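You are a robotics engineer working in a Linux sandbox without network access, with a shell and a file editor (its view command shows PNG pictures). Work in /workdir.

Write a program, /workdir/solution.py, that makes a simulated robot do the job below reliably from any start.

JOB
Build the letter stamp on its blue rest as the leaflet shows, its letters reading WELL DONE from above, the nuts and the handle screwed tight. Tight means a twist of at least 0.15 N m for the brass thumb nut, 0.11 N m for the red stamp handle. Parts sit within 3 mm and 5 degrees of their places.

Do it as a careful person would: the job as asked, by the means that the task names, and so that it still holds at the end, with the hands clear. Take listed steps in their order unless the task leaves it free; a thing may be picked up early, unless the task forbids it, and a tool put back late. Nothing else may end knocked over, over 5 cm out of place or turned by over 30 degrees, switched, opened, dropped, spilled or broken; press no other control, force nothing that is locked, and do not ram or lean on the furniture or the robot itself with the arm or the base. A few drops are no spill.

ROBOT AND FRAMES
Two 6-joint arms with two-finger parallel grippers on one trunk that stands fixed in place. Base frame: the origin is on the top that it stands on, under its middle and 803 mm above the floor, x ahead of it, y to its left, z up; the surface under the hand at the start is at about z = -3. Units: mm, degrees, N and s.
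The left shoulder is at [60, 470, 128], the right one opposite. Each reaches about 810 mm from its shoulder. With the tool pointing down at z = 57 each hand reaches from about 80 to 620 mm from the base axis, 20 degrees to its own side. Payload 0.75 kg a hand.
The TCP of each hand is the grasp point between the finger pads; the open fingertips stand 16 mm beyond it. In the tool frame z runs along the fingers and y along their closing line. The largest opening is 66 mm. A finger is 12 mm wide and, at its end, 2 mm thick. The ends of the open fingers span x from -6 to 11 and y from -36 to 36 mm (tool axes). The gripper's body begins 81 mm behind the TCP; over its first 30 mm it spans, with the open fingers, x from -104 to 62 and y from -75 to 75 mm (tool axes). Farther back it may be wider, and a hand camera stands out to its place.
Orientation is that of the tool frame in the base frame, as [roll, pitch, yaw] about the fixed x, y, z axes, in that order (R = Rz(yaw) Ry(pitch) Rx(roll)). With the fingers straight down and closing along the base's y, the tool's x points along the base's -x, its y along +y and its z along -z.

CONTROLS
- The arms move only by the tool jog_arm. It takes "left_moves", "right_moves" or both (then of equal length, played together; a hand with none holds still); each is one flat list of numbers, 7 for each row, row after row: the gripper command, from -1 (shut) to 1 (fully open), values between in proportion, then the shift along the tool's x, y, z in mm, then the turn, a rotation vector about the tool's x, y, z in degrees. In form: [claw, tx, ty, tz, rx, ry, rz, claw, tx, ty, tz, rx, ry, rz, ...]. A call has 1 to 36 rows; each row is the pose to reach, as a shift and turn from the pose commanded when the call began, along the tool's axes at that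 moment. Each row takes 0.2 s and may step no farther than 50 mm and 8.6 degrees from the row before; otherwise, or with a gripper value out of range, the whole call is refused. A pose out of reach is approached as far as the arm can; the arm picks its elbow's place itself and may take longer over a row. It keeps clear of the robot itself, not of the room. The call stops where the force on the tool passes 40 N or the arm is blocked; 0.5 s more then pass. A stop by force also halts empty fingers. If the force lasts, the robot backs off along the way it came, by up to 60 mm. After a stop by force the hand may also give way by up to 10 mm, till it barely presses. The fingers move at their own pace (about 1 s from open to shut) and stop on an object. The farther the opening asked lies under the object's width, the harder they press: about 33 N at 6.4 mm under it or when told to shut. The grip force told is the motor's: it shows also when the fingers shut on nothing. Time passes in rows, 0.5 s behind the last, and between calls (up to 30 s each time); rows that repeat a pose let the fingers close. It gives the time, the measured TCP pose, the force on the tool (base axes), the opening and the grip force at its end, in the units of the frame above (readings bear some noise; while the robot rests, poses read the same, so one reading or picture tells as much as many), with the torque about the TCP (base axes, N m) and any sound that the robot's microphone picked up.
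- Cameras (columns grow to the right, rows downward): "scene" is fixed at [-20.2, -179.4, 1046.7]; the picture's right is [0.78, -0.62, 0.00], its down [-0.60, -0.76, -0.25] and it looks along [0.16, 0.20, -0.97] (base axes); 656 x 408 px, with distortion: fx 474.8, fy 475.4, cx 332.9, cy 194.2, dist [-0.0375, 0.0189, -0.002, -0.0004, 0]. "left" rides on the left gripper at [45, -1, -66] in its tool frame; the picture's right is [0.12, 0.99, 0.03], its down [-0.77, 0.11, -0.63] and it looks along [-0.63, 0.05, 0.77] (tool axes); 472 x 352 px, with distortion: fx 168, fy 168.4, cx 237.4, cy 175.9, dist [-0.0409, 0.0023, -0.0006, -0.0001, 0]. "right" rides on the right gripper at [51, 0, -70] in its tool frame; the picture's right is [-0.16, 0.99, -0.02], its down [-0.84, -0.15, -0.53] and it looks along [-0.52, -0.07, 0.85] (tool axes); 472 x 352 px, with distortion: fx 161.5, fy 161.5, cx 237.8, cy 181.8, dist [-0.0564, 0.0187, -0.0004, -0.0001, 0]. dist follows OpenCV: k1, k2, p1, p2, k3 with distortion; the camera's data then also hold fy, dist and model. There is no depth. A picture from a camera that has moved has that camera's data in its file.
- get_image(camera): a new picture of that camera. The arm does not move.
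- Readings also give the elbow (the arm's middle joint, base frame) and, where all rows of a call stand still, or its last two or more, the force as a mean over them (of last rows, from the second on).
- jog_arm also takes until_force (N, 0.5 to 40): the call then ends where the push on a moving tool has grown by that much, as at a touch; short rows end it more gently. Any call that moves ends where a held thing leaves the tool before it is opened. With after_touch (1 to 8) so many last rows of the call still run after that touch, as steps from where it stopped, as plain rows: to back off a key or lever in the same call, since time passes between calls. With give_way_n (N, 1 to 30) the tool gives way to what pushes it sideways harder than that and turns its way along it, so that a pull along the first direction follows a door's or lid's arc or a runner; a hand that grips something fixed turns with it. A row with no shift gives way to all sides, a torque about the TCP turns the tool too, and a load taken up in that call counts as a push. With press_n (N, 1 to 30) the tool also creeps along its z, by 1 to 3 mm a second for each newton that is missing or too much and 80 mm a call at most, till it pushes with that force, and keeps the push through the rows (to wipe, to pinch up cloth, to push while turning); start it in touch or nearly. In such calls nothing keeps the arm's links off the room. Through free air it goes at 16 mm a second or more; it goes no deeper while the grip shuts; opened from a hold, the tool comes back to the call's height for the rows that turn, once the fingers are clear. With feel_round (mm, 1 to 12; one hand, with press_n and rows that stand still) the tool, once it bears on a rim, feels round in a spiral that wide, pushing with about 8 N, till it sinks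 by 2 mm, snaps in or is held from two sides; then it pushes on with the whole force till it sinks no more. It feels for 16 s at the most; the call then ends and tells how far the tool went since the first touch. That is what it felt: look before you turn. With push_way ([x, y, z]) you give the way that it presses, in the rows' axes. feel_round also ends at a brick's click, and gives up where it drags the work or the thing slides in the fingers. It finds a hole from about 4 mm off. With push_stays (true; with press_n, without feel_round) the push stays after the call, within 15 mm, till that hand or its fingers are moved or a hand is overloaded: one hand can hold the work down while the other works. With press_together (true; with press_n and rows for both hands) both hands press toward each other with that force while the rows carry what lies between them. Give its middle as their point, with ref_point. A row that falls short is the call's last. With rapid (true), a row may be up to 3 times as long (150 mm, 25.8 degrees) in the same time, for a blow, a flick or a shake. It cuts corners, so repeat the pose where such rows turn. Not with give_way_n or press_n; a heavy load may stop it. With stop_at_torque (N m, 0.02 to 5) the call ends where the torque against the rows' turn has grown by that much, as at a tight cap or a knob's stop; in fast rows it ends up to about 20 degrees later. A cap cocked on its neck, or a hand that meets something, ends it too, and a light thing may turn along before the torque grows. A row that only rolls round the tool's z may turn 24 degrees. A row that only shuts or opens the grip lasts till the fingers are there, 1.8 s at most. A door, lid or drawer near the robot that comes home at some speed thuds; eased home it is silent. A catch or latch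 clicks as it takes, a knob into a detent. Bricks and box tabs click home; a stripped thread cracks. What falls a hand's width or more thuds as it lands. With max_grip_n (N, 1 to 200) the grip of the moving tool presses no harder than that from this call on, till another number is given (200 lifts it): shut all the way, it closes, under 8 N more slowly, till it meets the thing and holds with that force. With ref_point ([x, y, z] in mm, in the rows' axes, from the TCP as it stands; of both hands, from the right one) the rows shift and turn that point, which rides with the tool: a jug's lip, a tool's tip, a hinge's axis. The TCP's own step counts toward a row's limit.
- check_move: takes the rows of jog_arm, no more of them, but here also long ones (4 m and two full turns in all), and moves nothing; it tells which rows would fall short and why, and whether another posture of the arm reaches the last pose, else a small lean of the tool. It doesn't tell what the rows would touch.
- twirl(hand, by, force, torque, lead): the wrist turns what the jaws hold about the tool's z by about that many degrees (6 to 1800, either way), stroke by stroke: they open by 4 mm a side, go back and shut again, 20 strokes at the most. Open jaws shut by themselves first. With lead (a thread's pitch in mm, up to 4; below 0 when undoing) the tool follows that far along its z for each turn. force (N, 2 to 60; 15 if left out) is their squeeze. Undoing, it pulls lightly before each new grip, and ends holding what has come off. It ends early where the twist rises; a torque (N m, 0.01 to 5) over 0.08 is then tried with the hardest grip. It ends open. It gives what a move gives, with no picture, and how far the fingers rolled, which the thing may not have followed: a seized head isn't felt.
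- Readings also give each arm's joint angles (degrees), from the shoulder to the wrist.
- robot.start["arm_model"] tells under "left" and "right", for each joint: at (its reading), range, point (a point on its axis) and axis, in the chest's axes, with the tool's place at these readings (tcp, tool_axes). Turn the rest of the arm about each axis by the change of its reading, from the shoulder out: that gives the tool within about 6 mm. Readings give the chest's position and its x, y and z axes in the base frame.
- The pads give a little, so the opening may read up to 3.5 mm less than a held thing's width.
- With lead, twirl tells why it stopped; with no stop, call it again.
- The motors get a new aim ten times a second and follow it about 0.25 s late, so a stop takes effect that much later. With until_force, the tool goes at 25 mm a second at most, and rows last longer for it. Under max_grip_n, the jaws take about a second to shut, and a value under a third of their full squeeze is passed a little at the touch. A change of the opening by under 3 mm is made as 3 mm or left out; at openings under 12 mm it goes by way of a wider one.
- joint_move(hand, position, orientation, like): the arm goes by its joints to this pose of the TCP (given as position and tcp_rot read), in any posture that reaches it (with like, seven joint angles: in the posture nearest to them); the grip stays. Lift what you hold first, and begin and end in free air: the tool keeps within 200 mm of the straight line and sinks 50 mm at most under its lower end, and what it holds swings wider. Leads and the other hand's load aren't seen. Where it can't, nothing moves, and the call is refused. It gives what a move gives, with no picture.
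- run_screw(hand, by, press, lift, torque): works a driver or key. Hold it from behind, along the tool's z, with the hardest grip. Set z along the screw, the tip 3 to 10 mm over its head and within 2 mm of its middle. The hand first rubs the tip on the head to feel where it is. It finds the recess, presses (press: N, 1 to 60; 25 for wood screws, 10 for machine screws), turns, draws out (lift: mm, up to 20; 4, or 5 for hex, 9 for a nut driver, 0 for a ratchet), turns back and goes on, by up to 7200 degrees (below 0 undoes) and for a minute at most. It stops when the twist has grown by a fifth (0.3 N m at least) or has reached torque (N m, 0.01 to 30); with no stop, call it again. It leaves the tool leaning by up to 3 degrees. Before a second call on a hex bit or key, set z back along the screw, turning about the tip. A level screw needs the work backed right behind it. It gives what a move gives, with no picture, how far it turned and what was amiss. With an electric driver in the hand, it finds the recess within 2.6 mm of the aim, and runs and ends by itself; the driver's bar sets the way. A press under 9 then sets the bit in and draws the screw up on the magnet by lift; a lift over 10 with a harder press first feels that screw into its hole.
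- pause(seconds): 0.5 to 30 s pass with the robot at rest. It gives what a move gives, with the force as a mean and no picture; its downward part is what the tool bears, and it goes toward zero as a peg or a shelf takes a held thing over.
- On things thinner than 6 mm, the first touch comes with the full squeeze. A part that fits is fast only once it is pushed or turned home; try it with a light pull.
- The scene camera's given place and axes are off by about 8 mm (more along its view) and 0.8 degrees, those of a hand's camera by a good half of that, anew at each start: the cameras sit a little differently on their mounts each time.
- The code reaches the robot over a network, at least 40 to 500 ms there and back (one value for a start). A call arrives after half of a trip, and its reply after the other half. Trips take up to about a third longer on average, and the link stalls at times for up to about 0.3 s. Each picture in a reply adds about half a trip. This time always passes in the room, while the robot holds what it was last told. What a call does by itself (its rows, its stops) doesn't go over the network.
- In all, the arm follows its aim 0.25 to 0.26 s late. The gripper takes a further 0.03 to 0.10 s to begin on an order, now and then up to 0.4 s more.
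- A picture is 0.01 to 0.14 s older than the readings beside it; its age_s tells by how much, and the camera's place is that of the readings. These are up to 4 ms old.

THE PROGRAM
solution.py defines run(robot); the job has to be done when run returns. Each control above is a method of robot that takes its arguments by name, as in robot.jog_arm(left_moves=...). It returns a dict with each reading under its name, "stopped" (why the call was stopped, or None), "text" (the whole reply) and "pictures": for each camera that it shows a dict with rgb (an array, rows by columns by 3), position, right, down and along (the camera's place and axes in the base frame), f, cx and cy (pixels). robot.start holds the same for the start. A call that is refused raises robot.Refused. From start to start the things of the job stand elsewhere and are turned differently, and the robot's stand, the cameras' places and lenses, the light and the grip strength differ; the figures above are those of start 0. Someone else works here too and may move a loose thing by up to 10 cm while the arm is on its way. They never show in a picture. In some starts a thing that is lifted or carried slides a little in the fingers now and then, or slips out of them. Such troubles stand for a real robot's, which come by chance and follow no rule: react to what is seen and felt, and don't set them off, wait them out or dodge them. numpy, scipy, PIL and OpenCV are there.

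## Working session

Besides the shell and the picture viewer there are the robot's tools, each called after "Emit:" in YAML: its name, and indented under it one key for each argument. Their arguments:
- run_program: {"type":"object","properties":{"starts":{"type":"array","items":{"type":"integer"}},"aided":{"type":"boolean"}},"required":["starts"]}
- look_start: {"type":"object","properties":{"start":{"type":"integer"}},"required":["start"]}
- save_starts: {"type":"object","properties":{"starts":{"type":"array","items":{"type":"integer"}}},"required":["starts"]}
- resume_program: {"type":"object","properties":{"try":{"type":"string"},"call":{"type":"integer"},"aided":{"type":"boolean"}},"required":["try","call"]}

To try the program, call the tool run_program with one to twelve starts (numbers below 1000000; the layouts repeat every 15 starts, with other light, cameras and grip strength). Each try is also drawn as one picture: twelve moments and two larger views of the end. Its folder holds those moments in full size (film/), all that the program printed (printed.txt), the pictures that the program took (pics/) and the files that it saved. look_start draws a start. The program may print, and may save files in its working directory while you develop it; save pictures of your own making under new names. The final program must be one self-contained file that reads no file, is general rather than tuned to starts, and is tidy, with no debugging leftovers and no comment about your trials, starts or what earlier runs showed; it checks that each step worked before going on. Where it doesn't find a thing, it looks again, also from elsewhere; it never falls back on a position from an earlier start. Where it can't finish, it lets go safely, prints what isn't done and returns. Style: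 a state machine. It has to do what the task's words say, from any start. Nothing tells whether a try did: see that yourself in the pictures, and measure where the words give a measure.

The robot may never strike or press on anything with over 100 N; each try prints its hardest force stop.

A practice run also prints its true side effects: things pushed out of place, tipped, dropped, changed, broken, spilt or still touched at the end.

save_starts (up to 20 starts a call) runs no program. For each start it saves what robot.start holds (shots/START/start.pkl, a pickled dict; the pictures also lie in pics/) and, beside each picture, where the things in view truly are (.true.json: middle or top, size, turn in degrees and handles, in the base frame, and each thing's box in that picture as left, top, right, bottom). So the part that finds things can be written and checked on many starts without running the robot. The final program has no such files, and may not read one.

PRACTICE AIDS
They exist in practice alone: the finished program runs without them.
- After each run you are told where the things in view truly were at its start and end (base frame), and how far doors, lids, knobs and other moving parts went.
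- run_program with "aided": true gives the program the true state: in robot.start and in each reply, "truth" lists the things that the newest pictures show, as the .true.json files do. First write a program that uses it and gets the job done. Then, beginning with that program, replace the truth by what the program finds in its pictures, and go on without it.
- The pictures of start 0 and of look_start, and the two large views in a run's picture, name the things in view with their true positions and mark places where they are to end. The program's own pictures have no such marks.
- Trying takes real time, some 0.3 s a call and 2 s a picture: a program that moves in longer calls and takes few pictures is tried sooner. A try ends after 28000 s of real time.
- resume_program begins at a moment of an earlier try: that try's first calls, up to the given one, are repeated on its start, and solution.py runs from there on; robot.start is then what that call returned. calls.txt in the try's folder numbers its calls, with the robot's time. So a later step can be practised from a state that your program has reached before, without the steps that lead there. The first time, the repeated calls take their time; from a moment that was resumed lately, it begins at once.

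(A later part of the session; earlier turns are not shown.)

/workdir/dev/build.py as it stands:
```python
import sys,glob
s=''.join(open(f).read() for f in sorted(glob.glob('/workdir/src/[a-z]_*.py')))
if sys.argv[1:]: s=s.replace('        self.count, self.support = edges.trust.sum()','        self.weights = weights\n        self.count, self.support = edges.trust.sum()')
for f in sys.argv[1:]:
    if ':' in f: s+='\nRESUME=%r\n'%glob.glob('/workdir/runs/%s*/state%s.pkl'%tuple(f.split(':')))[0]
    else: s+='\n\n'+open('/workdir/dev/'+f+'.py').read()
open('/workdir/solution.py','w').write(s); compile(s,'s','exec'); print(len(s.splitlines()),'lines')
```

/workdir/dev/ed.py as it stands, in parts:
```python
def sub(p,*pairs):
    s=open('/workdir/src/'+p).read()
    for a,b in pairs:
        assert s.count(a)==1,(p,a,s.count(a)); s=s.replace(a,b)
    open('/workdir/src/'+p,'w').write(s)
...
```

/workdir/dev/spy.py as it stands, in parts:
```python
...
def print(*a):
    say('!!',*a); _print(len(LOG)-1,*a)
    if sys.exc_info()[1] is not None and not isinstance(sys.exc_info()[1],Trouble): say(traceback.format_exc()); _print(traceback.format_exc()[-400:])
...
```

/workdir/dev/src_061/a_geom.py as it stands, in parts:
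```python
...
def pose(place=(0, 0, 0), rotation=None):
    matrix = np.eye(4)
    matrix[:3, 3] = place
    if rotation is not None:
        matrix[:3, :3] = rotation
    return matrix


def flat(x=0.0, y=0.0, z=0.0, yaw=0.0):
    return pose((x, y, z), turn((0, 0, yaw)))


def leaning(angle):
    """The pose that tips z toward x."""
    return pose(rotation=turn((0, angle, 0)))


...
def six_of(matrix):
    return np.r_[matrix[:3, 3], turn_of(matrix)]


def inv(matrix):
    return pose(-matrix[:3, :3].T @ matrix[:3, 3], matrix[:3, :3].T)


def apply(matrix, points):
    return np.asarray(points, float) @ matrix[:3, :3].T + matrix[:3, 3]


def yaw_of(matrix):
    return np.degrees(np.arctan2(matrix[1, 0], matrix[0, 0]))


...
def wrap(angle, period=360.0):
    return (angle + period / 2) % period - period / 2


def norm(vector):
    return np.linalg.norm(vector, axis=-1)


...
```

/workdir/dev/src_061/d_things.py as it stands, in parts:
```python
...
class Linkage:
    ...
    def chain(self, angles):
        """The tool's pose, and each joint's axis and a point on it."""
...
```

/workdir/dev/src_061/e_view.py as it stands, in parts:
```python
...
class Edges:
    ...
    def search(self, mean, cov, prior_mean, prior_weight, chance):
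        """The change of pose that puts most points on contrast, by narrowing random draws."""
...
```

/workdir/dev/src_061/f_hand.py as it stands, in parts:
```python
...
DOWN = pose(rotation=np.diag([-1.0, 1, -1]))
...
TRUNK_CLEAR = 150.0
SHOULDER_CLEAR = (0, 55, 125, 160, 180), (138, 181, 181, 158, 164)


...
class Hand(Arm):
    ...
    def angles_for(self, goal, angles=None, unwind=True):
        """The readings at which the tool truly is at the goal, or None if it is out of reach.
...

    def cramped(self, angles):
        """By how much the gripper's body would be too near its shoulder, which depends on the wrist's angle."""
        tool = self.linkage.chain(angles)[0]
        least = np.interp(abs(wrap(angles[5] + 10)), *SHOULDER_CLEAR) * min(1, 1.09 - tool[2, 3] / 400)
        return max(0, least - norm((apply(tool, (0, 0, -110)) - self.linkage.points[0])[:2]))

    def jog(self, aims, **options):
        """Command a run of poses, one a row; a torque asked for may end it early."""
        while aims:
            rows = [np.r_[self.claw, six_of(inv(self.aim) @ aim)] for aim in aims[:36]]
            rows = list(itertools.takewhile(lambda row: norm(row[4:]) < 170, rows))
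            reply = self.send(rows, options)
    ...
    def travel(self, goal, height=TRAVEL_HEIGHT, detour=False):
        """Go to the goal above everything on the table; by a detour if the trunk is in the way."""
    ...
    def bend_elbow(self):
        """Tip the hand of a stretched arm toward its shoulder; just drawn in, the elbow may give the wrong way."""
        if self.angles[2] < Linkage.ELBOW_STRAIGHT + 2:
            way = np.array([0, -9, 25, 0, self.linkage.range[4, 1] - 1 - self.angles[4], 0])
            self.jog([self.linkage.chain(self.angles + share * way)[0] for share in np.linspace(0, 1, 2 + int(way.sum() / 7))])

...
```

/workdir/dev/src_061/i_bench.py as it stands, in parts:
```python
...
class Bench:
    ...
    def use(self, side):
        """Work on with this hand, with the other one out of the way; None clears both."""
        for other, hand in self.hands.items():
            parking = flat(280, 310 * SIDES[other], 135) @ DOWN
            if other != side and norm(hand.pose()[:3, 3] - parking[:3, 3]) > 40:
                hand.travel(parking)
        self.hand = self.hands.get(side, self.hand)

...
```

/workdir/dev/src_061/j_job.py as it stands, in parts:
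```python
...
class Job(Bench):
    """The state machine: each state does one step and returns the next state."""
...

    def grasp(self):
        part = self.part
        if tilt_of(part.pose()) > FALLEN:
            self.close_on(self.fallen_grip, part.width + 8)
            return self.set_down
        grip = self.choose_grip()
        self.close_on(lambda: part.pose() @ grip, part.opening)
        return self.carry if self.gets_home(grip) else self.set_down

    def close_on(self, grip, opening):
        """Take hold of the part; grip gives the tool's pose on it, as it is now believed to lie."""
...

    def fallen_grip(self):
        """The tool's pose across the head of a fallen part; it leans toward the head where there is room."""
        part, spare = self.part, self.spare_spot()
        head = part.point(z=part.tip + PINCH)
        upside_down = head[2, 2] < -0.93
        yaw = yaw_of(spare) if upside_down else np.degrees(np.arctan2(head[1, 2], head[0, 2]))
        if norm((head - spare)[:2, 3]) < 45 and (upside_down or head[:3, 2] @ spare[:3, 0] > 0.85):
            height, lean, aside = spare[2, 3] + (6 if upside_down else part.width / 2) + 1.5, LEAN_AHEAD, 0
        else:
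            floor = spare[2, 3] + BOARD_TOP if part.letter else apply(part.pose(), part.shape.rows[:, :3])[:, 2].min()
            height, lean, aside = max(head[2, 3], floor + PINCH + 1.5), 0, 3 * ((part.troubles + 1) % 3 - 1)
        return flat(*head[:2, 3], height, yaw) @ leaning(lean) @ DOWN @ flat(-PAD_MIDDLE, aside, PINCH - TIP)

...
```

View /workdir/v/a.png

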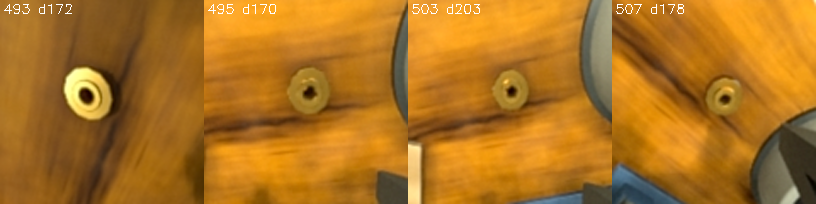

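Emit:
run_program:
  starts: [119]
  aided: true

```text
start 119: the program ran to its end; ended at 11 s after 5 calls; force stops 0; side effects: none; picture: runs/064_start119/film.png
truly, at the start (base frame, mm): blue stamp rest middle [102.0, -15.0, 6.0], turned -90.0 degrees; white letter frame middle [77.0, -281.0, 31.0], turned 71.0 degrees; red letter block middle [122.0, 167.0, 16.0], turned -4.0 degrees; yellow letter block middle [72.0, 133.0, 16.0], turned -1.0 degrees; green letter block middle [84.0, 283.0, 16.0], turned -3.0 degrees; green letter block middle [131.0, 280.0, 16.0], turned -1.0 degrees; blue letter block middle [120.0, 129.0, 16.0], turned -95.0 degrees; orange letter block middle [78.0, 208.0, 16.0], turned 88.0 degrees; purple letter block middle [125.0, 204.0, 16.0], turned 86.0 degrees; yellow letter block middle [129.0, 242.0, 16.0], turned -2.0 degrees; brown back plate middle [166.0, -296.0, 20.0], turned 84.0 degrees; brass thumb nut middle [45.0, -195.0, 9.0], turned -94.0 degrees; brass thumb nut middle [5.0, -301.0, 9.0], turned 129.0 degrees; red stamp handle middle [25.0, -248.0, 23.0], turned -78.0 degrees; letter stamp leaflet middle [476.0, -9.0, 120.0], turned -83.0 degrees; blank white sheet middle [290.0, 305.0, -5.0], its own corners [[209.0, 405.0, -2.0], [224.0, 195.0, -1.0], [371.0, 206.0, -5.0], [356.0, 415.0, -5.0]], 100% lying open
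truly, at the end (base frame, mm): blue stamp rest middle [102.0, -15.0, 6.0], turned -90.0 degrees; white letter frame middle [77.0, -281.0, 31.0], turned 71.0 degrees; red letter block middle [122.0, 167.0, 16.0], turned -4.0 degrees; yellow letter block middle [72.0, 133.0, 16.0], turned -1.0 degrees; green letter block middle [84.0, 283.0, 16.0], turned -3.0 degrees; green letter block middle [131.0, 280.0, 16.0], turned -1.0 degrees; blue letter block middle [120.0, 129.0, 16.0], turned -95.0 degrees; orange letter block middle [78.0, 208.0, 16.0], turned 88.0 degrees; purple letter block middle [125.0, 204.0, 16.0], turned 86.0 degrees; yellow letter block middle [129.0, 242.0, 16.0], turned -2.0 degrees; brown back plate middle [166.0, -296.0, 20.0], turned 84.0 degrees; brass thumb nut middle [45.0, -195.0, 9.0], turned -94.0 degrees; brass thumb nut middle [5.0, -301.0, 9.0], turned 129.0 degrees; red stamp handle middle [25.0, -248.0, 23.0], turned -78.0 degrees; stamp parts board middle [96.0, -274.0, 4.0], turned -111.0 degrees; blank white sheet middle [290.0, 305.0, -5.0], its own corners [[209.0, 405.0, -2.0], [224.0, 195.0, -1.0], [371.0, 206.0, -5.0], [356.0, 415.0, -5.0]], 100% lying open
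every row is in reach ['stopped', 'every row is in reach', 'truth', 'pictures']
right hand would fall short: row 1 (row 1: the arm would meet the robot's body; short by 26.0 mm and 0.0 degrees; no clear posture reaches the last pose from here) ['stopped', 'right hand would fall short', 'truth', 'pictures']
```

```bash
cd /workdir && cat > dev/xm.py <<'E'

def run(robot):
    import re
    job = Job(robot)
    for h in job.hands.values(): h.bend_elbow()
    job.use(None)
    h=job.hands['right']; out=open('trunk.txt','w')
    h.travel(flat(170,-170,108)@DOWN)
    for bearing in (-120,-90,-45,0,30):
      for z,lean in ((15,0),(50,0),(108,0),(15,20),(108,20)):
        row=[]
        for rel in range(0,360,30):
            u=np.array([np.cos(np.radians(bearing)),np.sin(np.radians(bearing))])
            gs=[flat(*u*r,z,bearing)@leaning(lean)@flat(yaw=rel)@DOWN for r in (190,40)]
            gs=[pose((170,-170,108),gs[0][:3,:3])]+gs
            r=robot.check_move(right_moves=np.ravel([np.r_[0,six_of(inv(h.aim)@g)] for g in gs]).tolist())['text']
            m=re.search(r'short: row 3 \(row 3: ([^;]*); short by ([\d.]+)',r)
            row.append('%d%s'%(40+float(m[2]),'' if 'body' in m[1] else '?') if m else '40' if 'every row' in r else 'x')
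        print(bearing,z,lean,':',*row,file=out)
    out.close()
E
python dev/build.py xm
```

```text
1965 lines
```

Emit:
resume_program:
  try: "064_start119"
  call: 1
  aided: true

```text
start 119: the program crashed; ended at 4 s after 0 calls; force stops 0; side effects: none; picture: runs/065_start119/film.png
truly, at the start (base frame, mm): blue stamp rest middle [102.0, -15.0, 6.0], turned -90.0 degrees; white letter frame middle [77.0, -281.0, 31.0], turned 71.0 degrees; red letter block middle [122.0, 167.0, 16.0], turned -4.0 degrees; yellow letter block middle [72.0, 133.0, 16.0], turned -1.0 degrees; green letter block middle [84.0, 283.0, 16.0], turned -3.0 degrees; green letter block middle [131.0, 280.0, 16.0], turned -1.0 degrees; blue letter block middle [120.0, 129.0, 16.0], turned -95.0 degrees; orange letter block middle [78.0, 208.0, 16.0], turned 88.0 degrees; purple letter block middle [125.0, 204.0, 16.0], turned 86.0 degrees; yellow letter block middle [129.0, 242.0, 16.0], turned -2.0 degrees; brown back plate middle [166.0, -296.0, 20.0], turned 84.0 degrees; brass thumb nut middle [45.0, -195.0, 9.0], turned -94.0 degrees; brass thumb nut middle [5.0, -301.0, 9.0], turned 129.0 degrees; red stamp handle middle [25.0, -248.0, 23.0], turned -78.0 degrees; letter stamp leaflet middle [476.0, -9.0, 120.0], turned -83.0 degrees; blank white sheet middle [290.0, 305.0, -5.0], its own corners [[209.0, 405.0, -2.0], [224.0, 195.0, -1.0], [371.0, 206.0, -5.0], [356.0, 415.0, -5.0]], 100% lying open
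truly, at the end (base frame, mm): blue stamp rest middle [102.0, -15.0, 6.0], turned -90.0 degrees; white letter frame middle [77.0, -281.0, 31.0], turned 71.0 degrees; red letter block middle [122.0, 167.0, 16.0], turned -4.0 degrees; yellow letter block middle [72.0, 133.0, 16.0], turned -1.0 degrees; green letter block middle [84.0, 283.0, 16.0], turned -3.0 degrees; green letter block middle [131.0, 280.0, 16.0], turned -1.0 degrees; blue letter block middle [120.0, 129.0, 16.0], turned -95.0 degrees; orange letter block middle [78.0, 208.0, 16.0], turned 88.0 degrees; purple letter block middle [125.0, 204.0, 16.0], turned 86.0 degrees; yellow letter block middle [129.0, 242.0, 16.0], turned -2.0 degrees; brown back plate middle [166.0, -296.0, 20.0], turned 84.0 degrees; brass thumb nut middle [45.0, -195.0, 9.0], turned -94.0 degrees; brass thumb nut middle [5.0, -301.0, 9.0], turned 129.0 degrees; red stamp handle middle [25.0, -248.0, 23.0], turned -78.0 degrees; stamped sheet middle [320.0, -368.0, -5.0], its own corners [[222.0, -262.0, -2.0], [218.0, -474.0, -5.0], [422.0, -476.0, -1.0], [422.0, -261.0, -5.0]], 100% lying open; stamp parts board middle [96.0, -274.0, 4.0], turned -111.0 degrees
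Traceback (most recent call last):
  File "solution.py", line 1949, in run
    job = Job(robot)
  File "solution.py", line 1466, in __init__
    super().__init__(robot)
    ~~~~~~~~~~~~~~~~^^^^^^^
  File "solution.py", line 1250, in __init__
    self.hands = {side: Hand(robot, belief, side) for side in ("right", "left")}
                        ~~~~^^^^^^^^^^^^^^^^^^^^^
  File "solution.py", line 737, in __init__
    super().__init__(belief, side, robot.start)
    ~~~~~~~~~~~~~~~~^^^^^^^^^^^^^^^^^^^^^^^^^^^
  File "solution.py", line 526, in __init__
    self.mount = inv(self.read) @ Picture(start["pictures"][side]).told
                                          ~~~~~~~~~~~~~~~~~^^^^^^
KeyError: 'right'
```

```bash
cd /workdir && cat runs/065*/trunk.txt
```

```text
cat: 'runs/065*/trunk.txt': No such file or directory
```

Emit:
run_program:
  starts: [119]
  aided: true

```text
start 119: the program ran to its end; ended at 54 s after 303 calls; force stops 0; side effects: none; picture: runs/066_start119/film.png
truly, at the start (base frame, mm): blue stamp rest middle [102.0, -15.0, 6.0], turned -90.0 degrees; white letter frame middle [77.0, -281.0, 31.0], turned 71.0 degrees; red letter block middle [122.0, 167.0, 16.0], turned -4.0 degrees; yellow letter block middle [72.0, 133.0, 16.0], turned -1.0 degrees; green letter block middle [84.0, 283.0, 16.0], turned -3.0 degrees; green letter block middle [131.0, 280.0, 16.0], turned -1.0 degrees; blue letter block middle [120.0, 129.0, 16.0], turned -95.0 degrees; orange letter block middle [78.0, 208.0, 16.0], turned 88.0 degrees; purple letter block middle [125.0, 204.0, 16.0], turned 86.0 degrees; yellow letter block middle [129.0, 242.0, 16.0], turned -2.0 degrees; brown back plate middle [166.0, -296.0, 20.0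], turned 84.0 degrees; brass thumb nut middle [45.0, -195.0, 9.0], turned -94.0 degrees; brass thumb nut middle [5.0, -301.0, 9.0], turned 129.0 degrees; red stamp handle middle [25.0, -248.0, 23.0], turned -78.0 degrees; letter stamp leaflet middle [476.0, -9.0, 120.0], turned -83.0 degrees; blank white sheet middle [290.0, 305.0, -5.0], its own corners [[209.0, 405.0, -2.0], [224.0, 195.0, -1.0], [371.0, 206.0, -5.0], [356.0, 415.0, -5.0]], 100% lying open
truly, at the end (base frame, mm): blue stamp rest middle [102.0, -15.0, 6.0], turned -90.0 degrees; white letter frame middle [77.0, -281.0, 31.0], turned 71.0 degrees; red letter block middle [122.0, 167.0, 16.0], turned -4.0 degrees; yellow letter block middle [72.0, 133.0, 16.0], turned -1.0 degrees; green letter block middle [84.0, 283.0, 16.0], turned -3.0 degrees; green letter block middle [131.0, 280.0, 16.0], turned -1.0 degrees; blue letter block middle [120.0, 129.0, 16.0], turned -95.0 degrees; orange letter block middle [78.0, 208.0, 16.0], turned 88.0 degrees; purple letter block middle [125.0, 204.0, 16.0], turned 86.0 degrees; yellow letter block middle [129.0, 242.0, 16.0], turned -2.0 degrees; brown back plate middle [166.0, -296.0, 20.0], turned 84.0 degrees; brass thumb nut middle [45.0, -195.0, 9.0], turned -94.0 degrees; brass thumb nut middle [5.0, -301.0, 9.0], turned 129.0 degrees; red stamp handle middle [25.0, -248.0, 23.0], turned -78.0 degrees; blank white sheet middle [290.0, 305.0, -5.0], its own corners [[209.0, 405.0, -2.0], [224.0, 195.0, -1.0], [371.0, 206.0, -5.0], [356.0, 415.0, -5.0]], 100% lying open; stamp parts board middle [96.0, -274.0, 4.0], turned -111.0 degrees
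```

```bash
cd /workdir && cat runs/066*/trunk.txt
```

```text
-120 15 0 : x x 108 108 111 85 138 121 110 109 x x
-120 50 0 : x x 92 104 101 75 143 138 95 104 x x
-120 108 0 : x x 71 107 109 91 142 150 99 114 x x
-120 15 20 : x x x x 93 68 96 84 94 94 x x
-120 108 20 : x x x 74 80 59 79 106 56 77 x x
-90 15 0 : x 82 111 111 111 82 130 113 112 x x x
-90 50 0 : x 76 96 96 95 67 127 123 95 x x x
-90 108 0 : x 73 67 90 94 71 110 126 80 x x x
-90 15 20 : x 72 95 93 93 66 85 75 95 x x x
-90 108 20 : x 40 58 63 63 48 40 78 51 x x x
-45 15 0 : 95 83 112 111 110 83 129 93 x x x 79
-45 50 0 : 75 77 99 95 95 66 118 102 x x x 76
-45 108 0 : 51 58 68 75 74 45 101 97 x x x 48
-45 15 20 : 57 74 95 96 93 71 77 74 x x 93 70
-45 108 20 : 40 40 62 70 51 40 50 48 x x 94? 40
0 15 0 : 93 86 113 107 113 85 x x x 107 113 85
0 50 0 : 71 77 97 93 96 71 x x x 93 97 77
0 108 0 : 53 50 68 67 64 46 x x x 89? 67 49
0 15 20 : 52 75 96 93 95 72 71 x x 93 94 74
0 108 20 : 40 40 55 55 55 40 40 x x 55 51 40
30 15 0 : 93 86 108 110 112 x x x 109 111 112 85
30 50 0 : 75 77 96 96 93 x x x 109? 94 96 77
30 108 0 : 54 44 70 71 58 x x x 104? 71 70 51
30 15 20 : x x x x x x x x x x x x
30 108 20 : x x x x x x x x x x x x
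```

```bash
cd /workdir && python - <<'E'
exec(open('/workdir/dev/ed.py').read())
sub('f_hand.py',
('''SHOULDER_CLEAR = (0, 55, 125, 160, 180), (138, 181, 181, 158, 164)
''','''
# How near the tool gets to its shoulder and to the trunk, by the angle at which the gripper is turned to them.
SHOULDER_NEAR = (0, 55, 125, 160, 180), (138, 181, 181, 158, 164)
TRUNK_NEAR = (0, 30, 60, 120, 150, 180, 210, 240, 300, 330), (96, 87, 115, 115, 88, 132, 124, 115, 115, 87)
'''),
('''    def cramped(self, angles):
        """By how much the gripper's body would be too near its shoulder, which depends on the wrist's angle."""
        tool = self.linkage.chain(angles)[0]
        least = np.interp(abs(wrap(angles[5] + 10)), *SHOULDER_CLEAR) * min(1, 1.09 - tool[2, 3] / 400)
        return max(0, least - norm((apply(tool, (0, 0, -110)) - self.linkage.points[0])[:2]))
''','''    def cramped(self, angles):
        """By how much the gripper's body would be too near its shoulder or the trunk."""
        if angles is None:
            return np.inf
        tool = self.linkage.chain(angles)[0]
        body = apply(tool, (0, 0, -110))[:2]
        shoulder = np.interp(abs(wrap(angles[5] + 10)), *SHOULDER_NEAR) * min(1, 1.09 - tool[2, 3] / 400)
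        bearing = np.degrees(np.arctan2(body[1], body[0]))
        trunk = np.interp(yaw_of(tool @ DOWN) - bearing, *TRUNK_NEAR, period=360) * min(1, 1.06 - tool[2, 3] / 250)
        return max(0, shoulder - norm(body - self.linkage.points[0, :2]), trunk - norm(body))
'''))
sub('j_job.py',
('''            self.close_on(self.fallen_grip, part.width + 8)
''','''            turned = min(range(0, 360, 15), key=lambda yaw: abs(wrap(yaw, 180)) / 20 + hand.cramped(hand.angles_for(self.fallen_grip(yaw))))
            self.close_on(lambda: self.fallen_grip(turned), part.width + 8 + abs(wrap(turned, 180)) / 5)
'''),
('''    def grasp(self):
        part = self.part
''','''    def grasp(self):
        part, hand = self.part, self.hand
'''),
('''    def fallen_grip(self):
        """The tool's pose across the head of a fallen part; it leans toward the head where there is room."""''',
'''    def fallen_grip(self, turned):
        """The tool's pose on the head of a fallen part, so far turned from square; it leans toward the head where there is room."""'''),
('''flat(*head[:2, 3], height, yaw) @ leaning(lean)''','''flat(*head[:2, 3], height, yaw + turned) @ leaning(lean)'''))
E
python dev/pp.py 063_start117 0 930 | tr '|' '\n' | awk '{gsub(/[\[\].]/," "); if (NR%7==0) printf "%s%s(%s,%s,%s) ", $1,$4,$5,$6,$7}'
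```

```text
17l(167,-56,216) 32r(72,-228,200) 46r(-28,-213,166) 62r(286,-147,142) 80l(114,249,133) 100l(211,21,151) 120l(211,-100,115) 138l(208,-119,156) 156l(50,118,161) 177l(206,-32,148) 197l(182,-74,117) 214l(177,6,156) 230l(42,192,161) 244l(176,-10,194) 260l(60,164,162) 281l(280,94,162) 300l(174,-14,108) 315l(-81,224,160) 329l(31,116,161) 343l(241,-11,195) 359l(81,194,197) 373l(48,198,162) 395l(258,129,195) 416l(254,117,161) 435l(171,-35,115) 452r(289,-118,173) 473r(238,29,174) 519r(240,32,134) 617r(252,10,175) 639r(226,-90,138) 711r(228,-86,132) 796r(227,-88,130) 865r(253,11,176) 886r(237,-32,153) 919r(170,-69,198) 
```

```bash
cd /workdir && ls dev src && wc -l src/*.py && cat dev/xh.py && cat dev/build.py && diff -r src dev/src_061
```

```text
dev:
at.py
b1.py
base0.py
build.py
c1.py
c2.py
calls.py
cl.py
clean_045.py
clean_052.py
clean_061.py
crop.py
d0.py
d1.py
dr.py
dump.py
ed.py
ev.py
evall.sh
f1.py
f2.py
f3.py
fg.py
fit0.py
g1.py
gr.py
h1.py
h2.py
h3.py
h4.py
h5.py
k1.py
k2.py
kin0.py
l1.py
l2.py
lib.py
m1.py
m2.pkl
m2.py
m3.py
mont.py
n1.py
n2.py
n3.py
n4.py
n5.py
n6.py
n7.py
n8.py
n9.py
na.py
nb.py
nc.py
nutfit.py
plot.py
pp.py
pq.py
pull.py
pull2.py
r1.py
rec.py
replay.py
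sc.py
show.py
show2.py
sl.py
spy.py
src_024
src_032
src_041
src_045
src_052
src_061
st.py
stop2.py
sum.py
t.py
thr.py
tr.py
trace.py
tt.py
v1.py
v2.py
v3.py
v4.py
v5.py
v6.py
walk.py
x1.py
x2.py
x3.py
x4.py
x5.py
x6.py
x7.py
x8.py
x9.py
xa.py
xb.py
xc.py
xd.py
xe.py
xf.py
xg.py
xh.py
xi.py
xj.py
xk.py
xl.py
xm.py

src:
a_geom.py
b_parts.py
c_belief.py
d_things.py
e_view.py
f_hand.py
g_find.py
h_parts.py
i_bench.py
j_job.py
  217 src/a_geom.py
  136 src/b_parts.py
   63 src/c_belief.py
  135 src/d_things.py
  153 src/e_view.py
  221 src/f_hand.py
  156 src/g_find.py
  159 src/h_parts.py
  214 src/i_bench.py
  497 src/j_job.py
 1951 total
# drop a nut again and again
rng=np.random.default_rng(int(_time.time()*1000)%9999); N=[0]
_init=Job.__init__
def init(j,r):
    _init(j,r); j.all_steps=j.steps
Job.__init__=init
def tru(j):
    p=j.part; c=p.pose()[:2,3] if p.known else p.hint
    T=[t for t in TRUTH[0] if 'thumb nut' in t['name'] and 'centre' in t]
    t=min(T,key=lambda t:norm(t['centre'][:2]-c),default=None)
    return t and (t['centre'],t['tilt'])
def choose(j):
    _snap(j)
    for j.part in (j.frame,j.plate,j.nuts[1],j.nuts[0]):
        if not j.part.known:
            j.find(j.part)
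            if j.part.hint is not None: _print(len(LOG)-1,'found',fm(j.part.point(z=6)[:3,3],0),'tilt %.0f'%tilt_of(j.part.pose()),'true',tru(j))
    if _time.time()-T0>1150: return j.finish
    j.use('right'); return j.grasp
T0=_time.time()
Job.choose=choose
def carry(j):
    p=j.part; h=j.hand; h.lift(25,step=12); N[0]+=1; p.troubles=0; p.set_downs=0; p.failed_grips=[]
    g=h.pose(); g[2,3]=TRAVEL_HEIGHT; h.move(g); j.look(p); _print(len(LOG)-1,'held tilt %.0f'%tilt_of(p.pose()),tru(j))
    g[:2,3]=rng.uniform((60,-300),(260,-140)); h.travel(g)
    h.move(pose(g[:3,3],turn((rng.uniform(-25,25),rng.uniform(-25,25),0))@g[:3,:3]))
    h.open_to(p.opening); h.move(g); raise Trouble('dropped')
Job.carry=carry
def _sd(j): _print(len(LOG)-1,'set down')
wrapm(Job,'set_down',None,_sd)
Job.gets_home=lambda j,g:True
import sys,glob
s=''.join(open(f).read() for f in sorted(glob.glob('/workdir/src/[a-z]_*.py')))
if sys.argv[1:]: s=s.replace('        self.count, self.support = edges.trust.sum()','        self.weights = weights\n        self.count, self.support = edges.trust.sum()')
for f in sys.argv[1:]:
    if ':' in f: s+='\nRESUME=%r\n'%glob.glob('/workdir/runs/%s*/state%s.pkl'%tuple(f.split(':')))[0]
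    else: s+='\n\n'+open('/workdir/dev/'+f+'.py').read()
open('/workdir/solution.py','w').write(s); compile(s,'s','exec'); print(len(s.splitlines()),'lines')
diff -r src/f_hand.py dev/src_061/f_hand.py
14,17c14
< 
< # How near the tool gets to its shoulder and to the trunk, by the angle at which the gripper is turned to them.
< SHOULDER_NEAR = (0, 55, 125, 160, 180), (138, 181, 181, 158, 164)
< TRUNK_NEAR = (0, 30, 60, 120, 150, 180, 210, 240, 300, 330), (96, 87, 115, 115, 88, 132, 124, 115, 115, 87)
---
> SHOULDER_CLEAR = (0, 55, 125, 160, 180), (138, 181, 181, 158, 164)
98,100c95
<         """By how much the gripper's body would be too near its shoulder or the trunk."""
<         if angles is None:
<             return np.inf
---
>         """By how much the gripper's body would be too near its shoulder, which depends on the wrist's angle."""
102,106c97,98
<         body = apply(tool, (0, 0, -110))[:2]
<         shoulder = np.interp(abs(wrap(angles[5] + 10)), *SHOULDER_NEAR) * min(1, 1.09 - tool[2, 3] / 400)
<         bearing = np.degrees(np.arctan2(body[1], body[0]))
<         trunk = np.interp(yaw_of(tool @ DOWN) - bearing, *TRUNK_NEAR, period=360) * min(1, 1.06 - tool[2, 3] / 250)
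<         return max(0, shoulder - norm(body - self.linkage.points[0, :2]), trunk - norm(body))
---
>         least = np.interp(abs(wrap(angles[5] + 10)), *SHOULDER_CLEAR) * min(1, 1.09 - tool[2, 3] / 400)
>         return max(0, least - norm((apply(tool, (0, 0, -110)) - self.linkage.points[0])[:2]))
diff -r src/j_job.py dev/src_061/j_job.py
132c132
<         part, hand = self.part, self.hand
---
>         part = self.part
134,135c134
<             turned = min(range(0, 360, 15), key=lambda yaw: abs(wrap(yaw, 180)) / 20 + hand.cramped(hand.angles_for(self.fallen_grip(yaw))))
<             self.close_on(lambda: self.fallen_grip(turned), part.width + 8 + abs(wrap(turned, 180)) / 5)
---
>             self.close_on(self.fallen_grip, part.width + 8)
179,180c178,179
<     def fallen_grip(self, turned):
<         """The tool's pose on the head of a fallen part, so far turned from square; it leans toward the head where there is room."""
---
>     def fallen_grip(self):
>         """The tool's pose across the head of a fallen part; it leans toward the head where there is room."""
190c189
<         return flat(*head[:2, 3], height, yaw + turned) @ leaning(lean) @ DOWN @ flat(-PAD_MIDDLE, aside, PINCH - TIP)
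---
>         return flat(*head[:2, 3], height, yaw) @ leaning(lean) @ DOWN @ flat(-PAD_MIDDLE, aside, PINCH - TIP)
```

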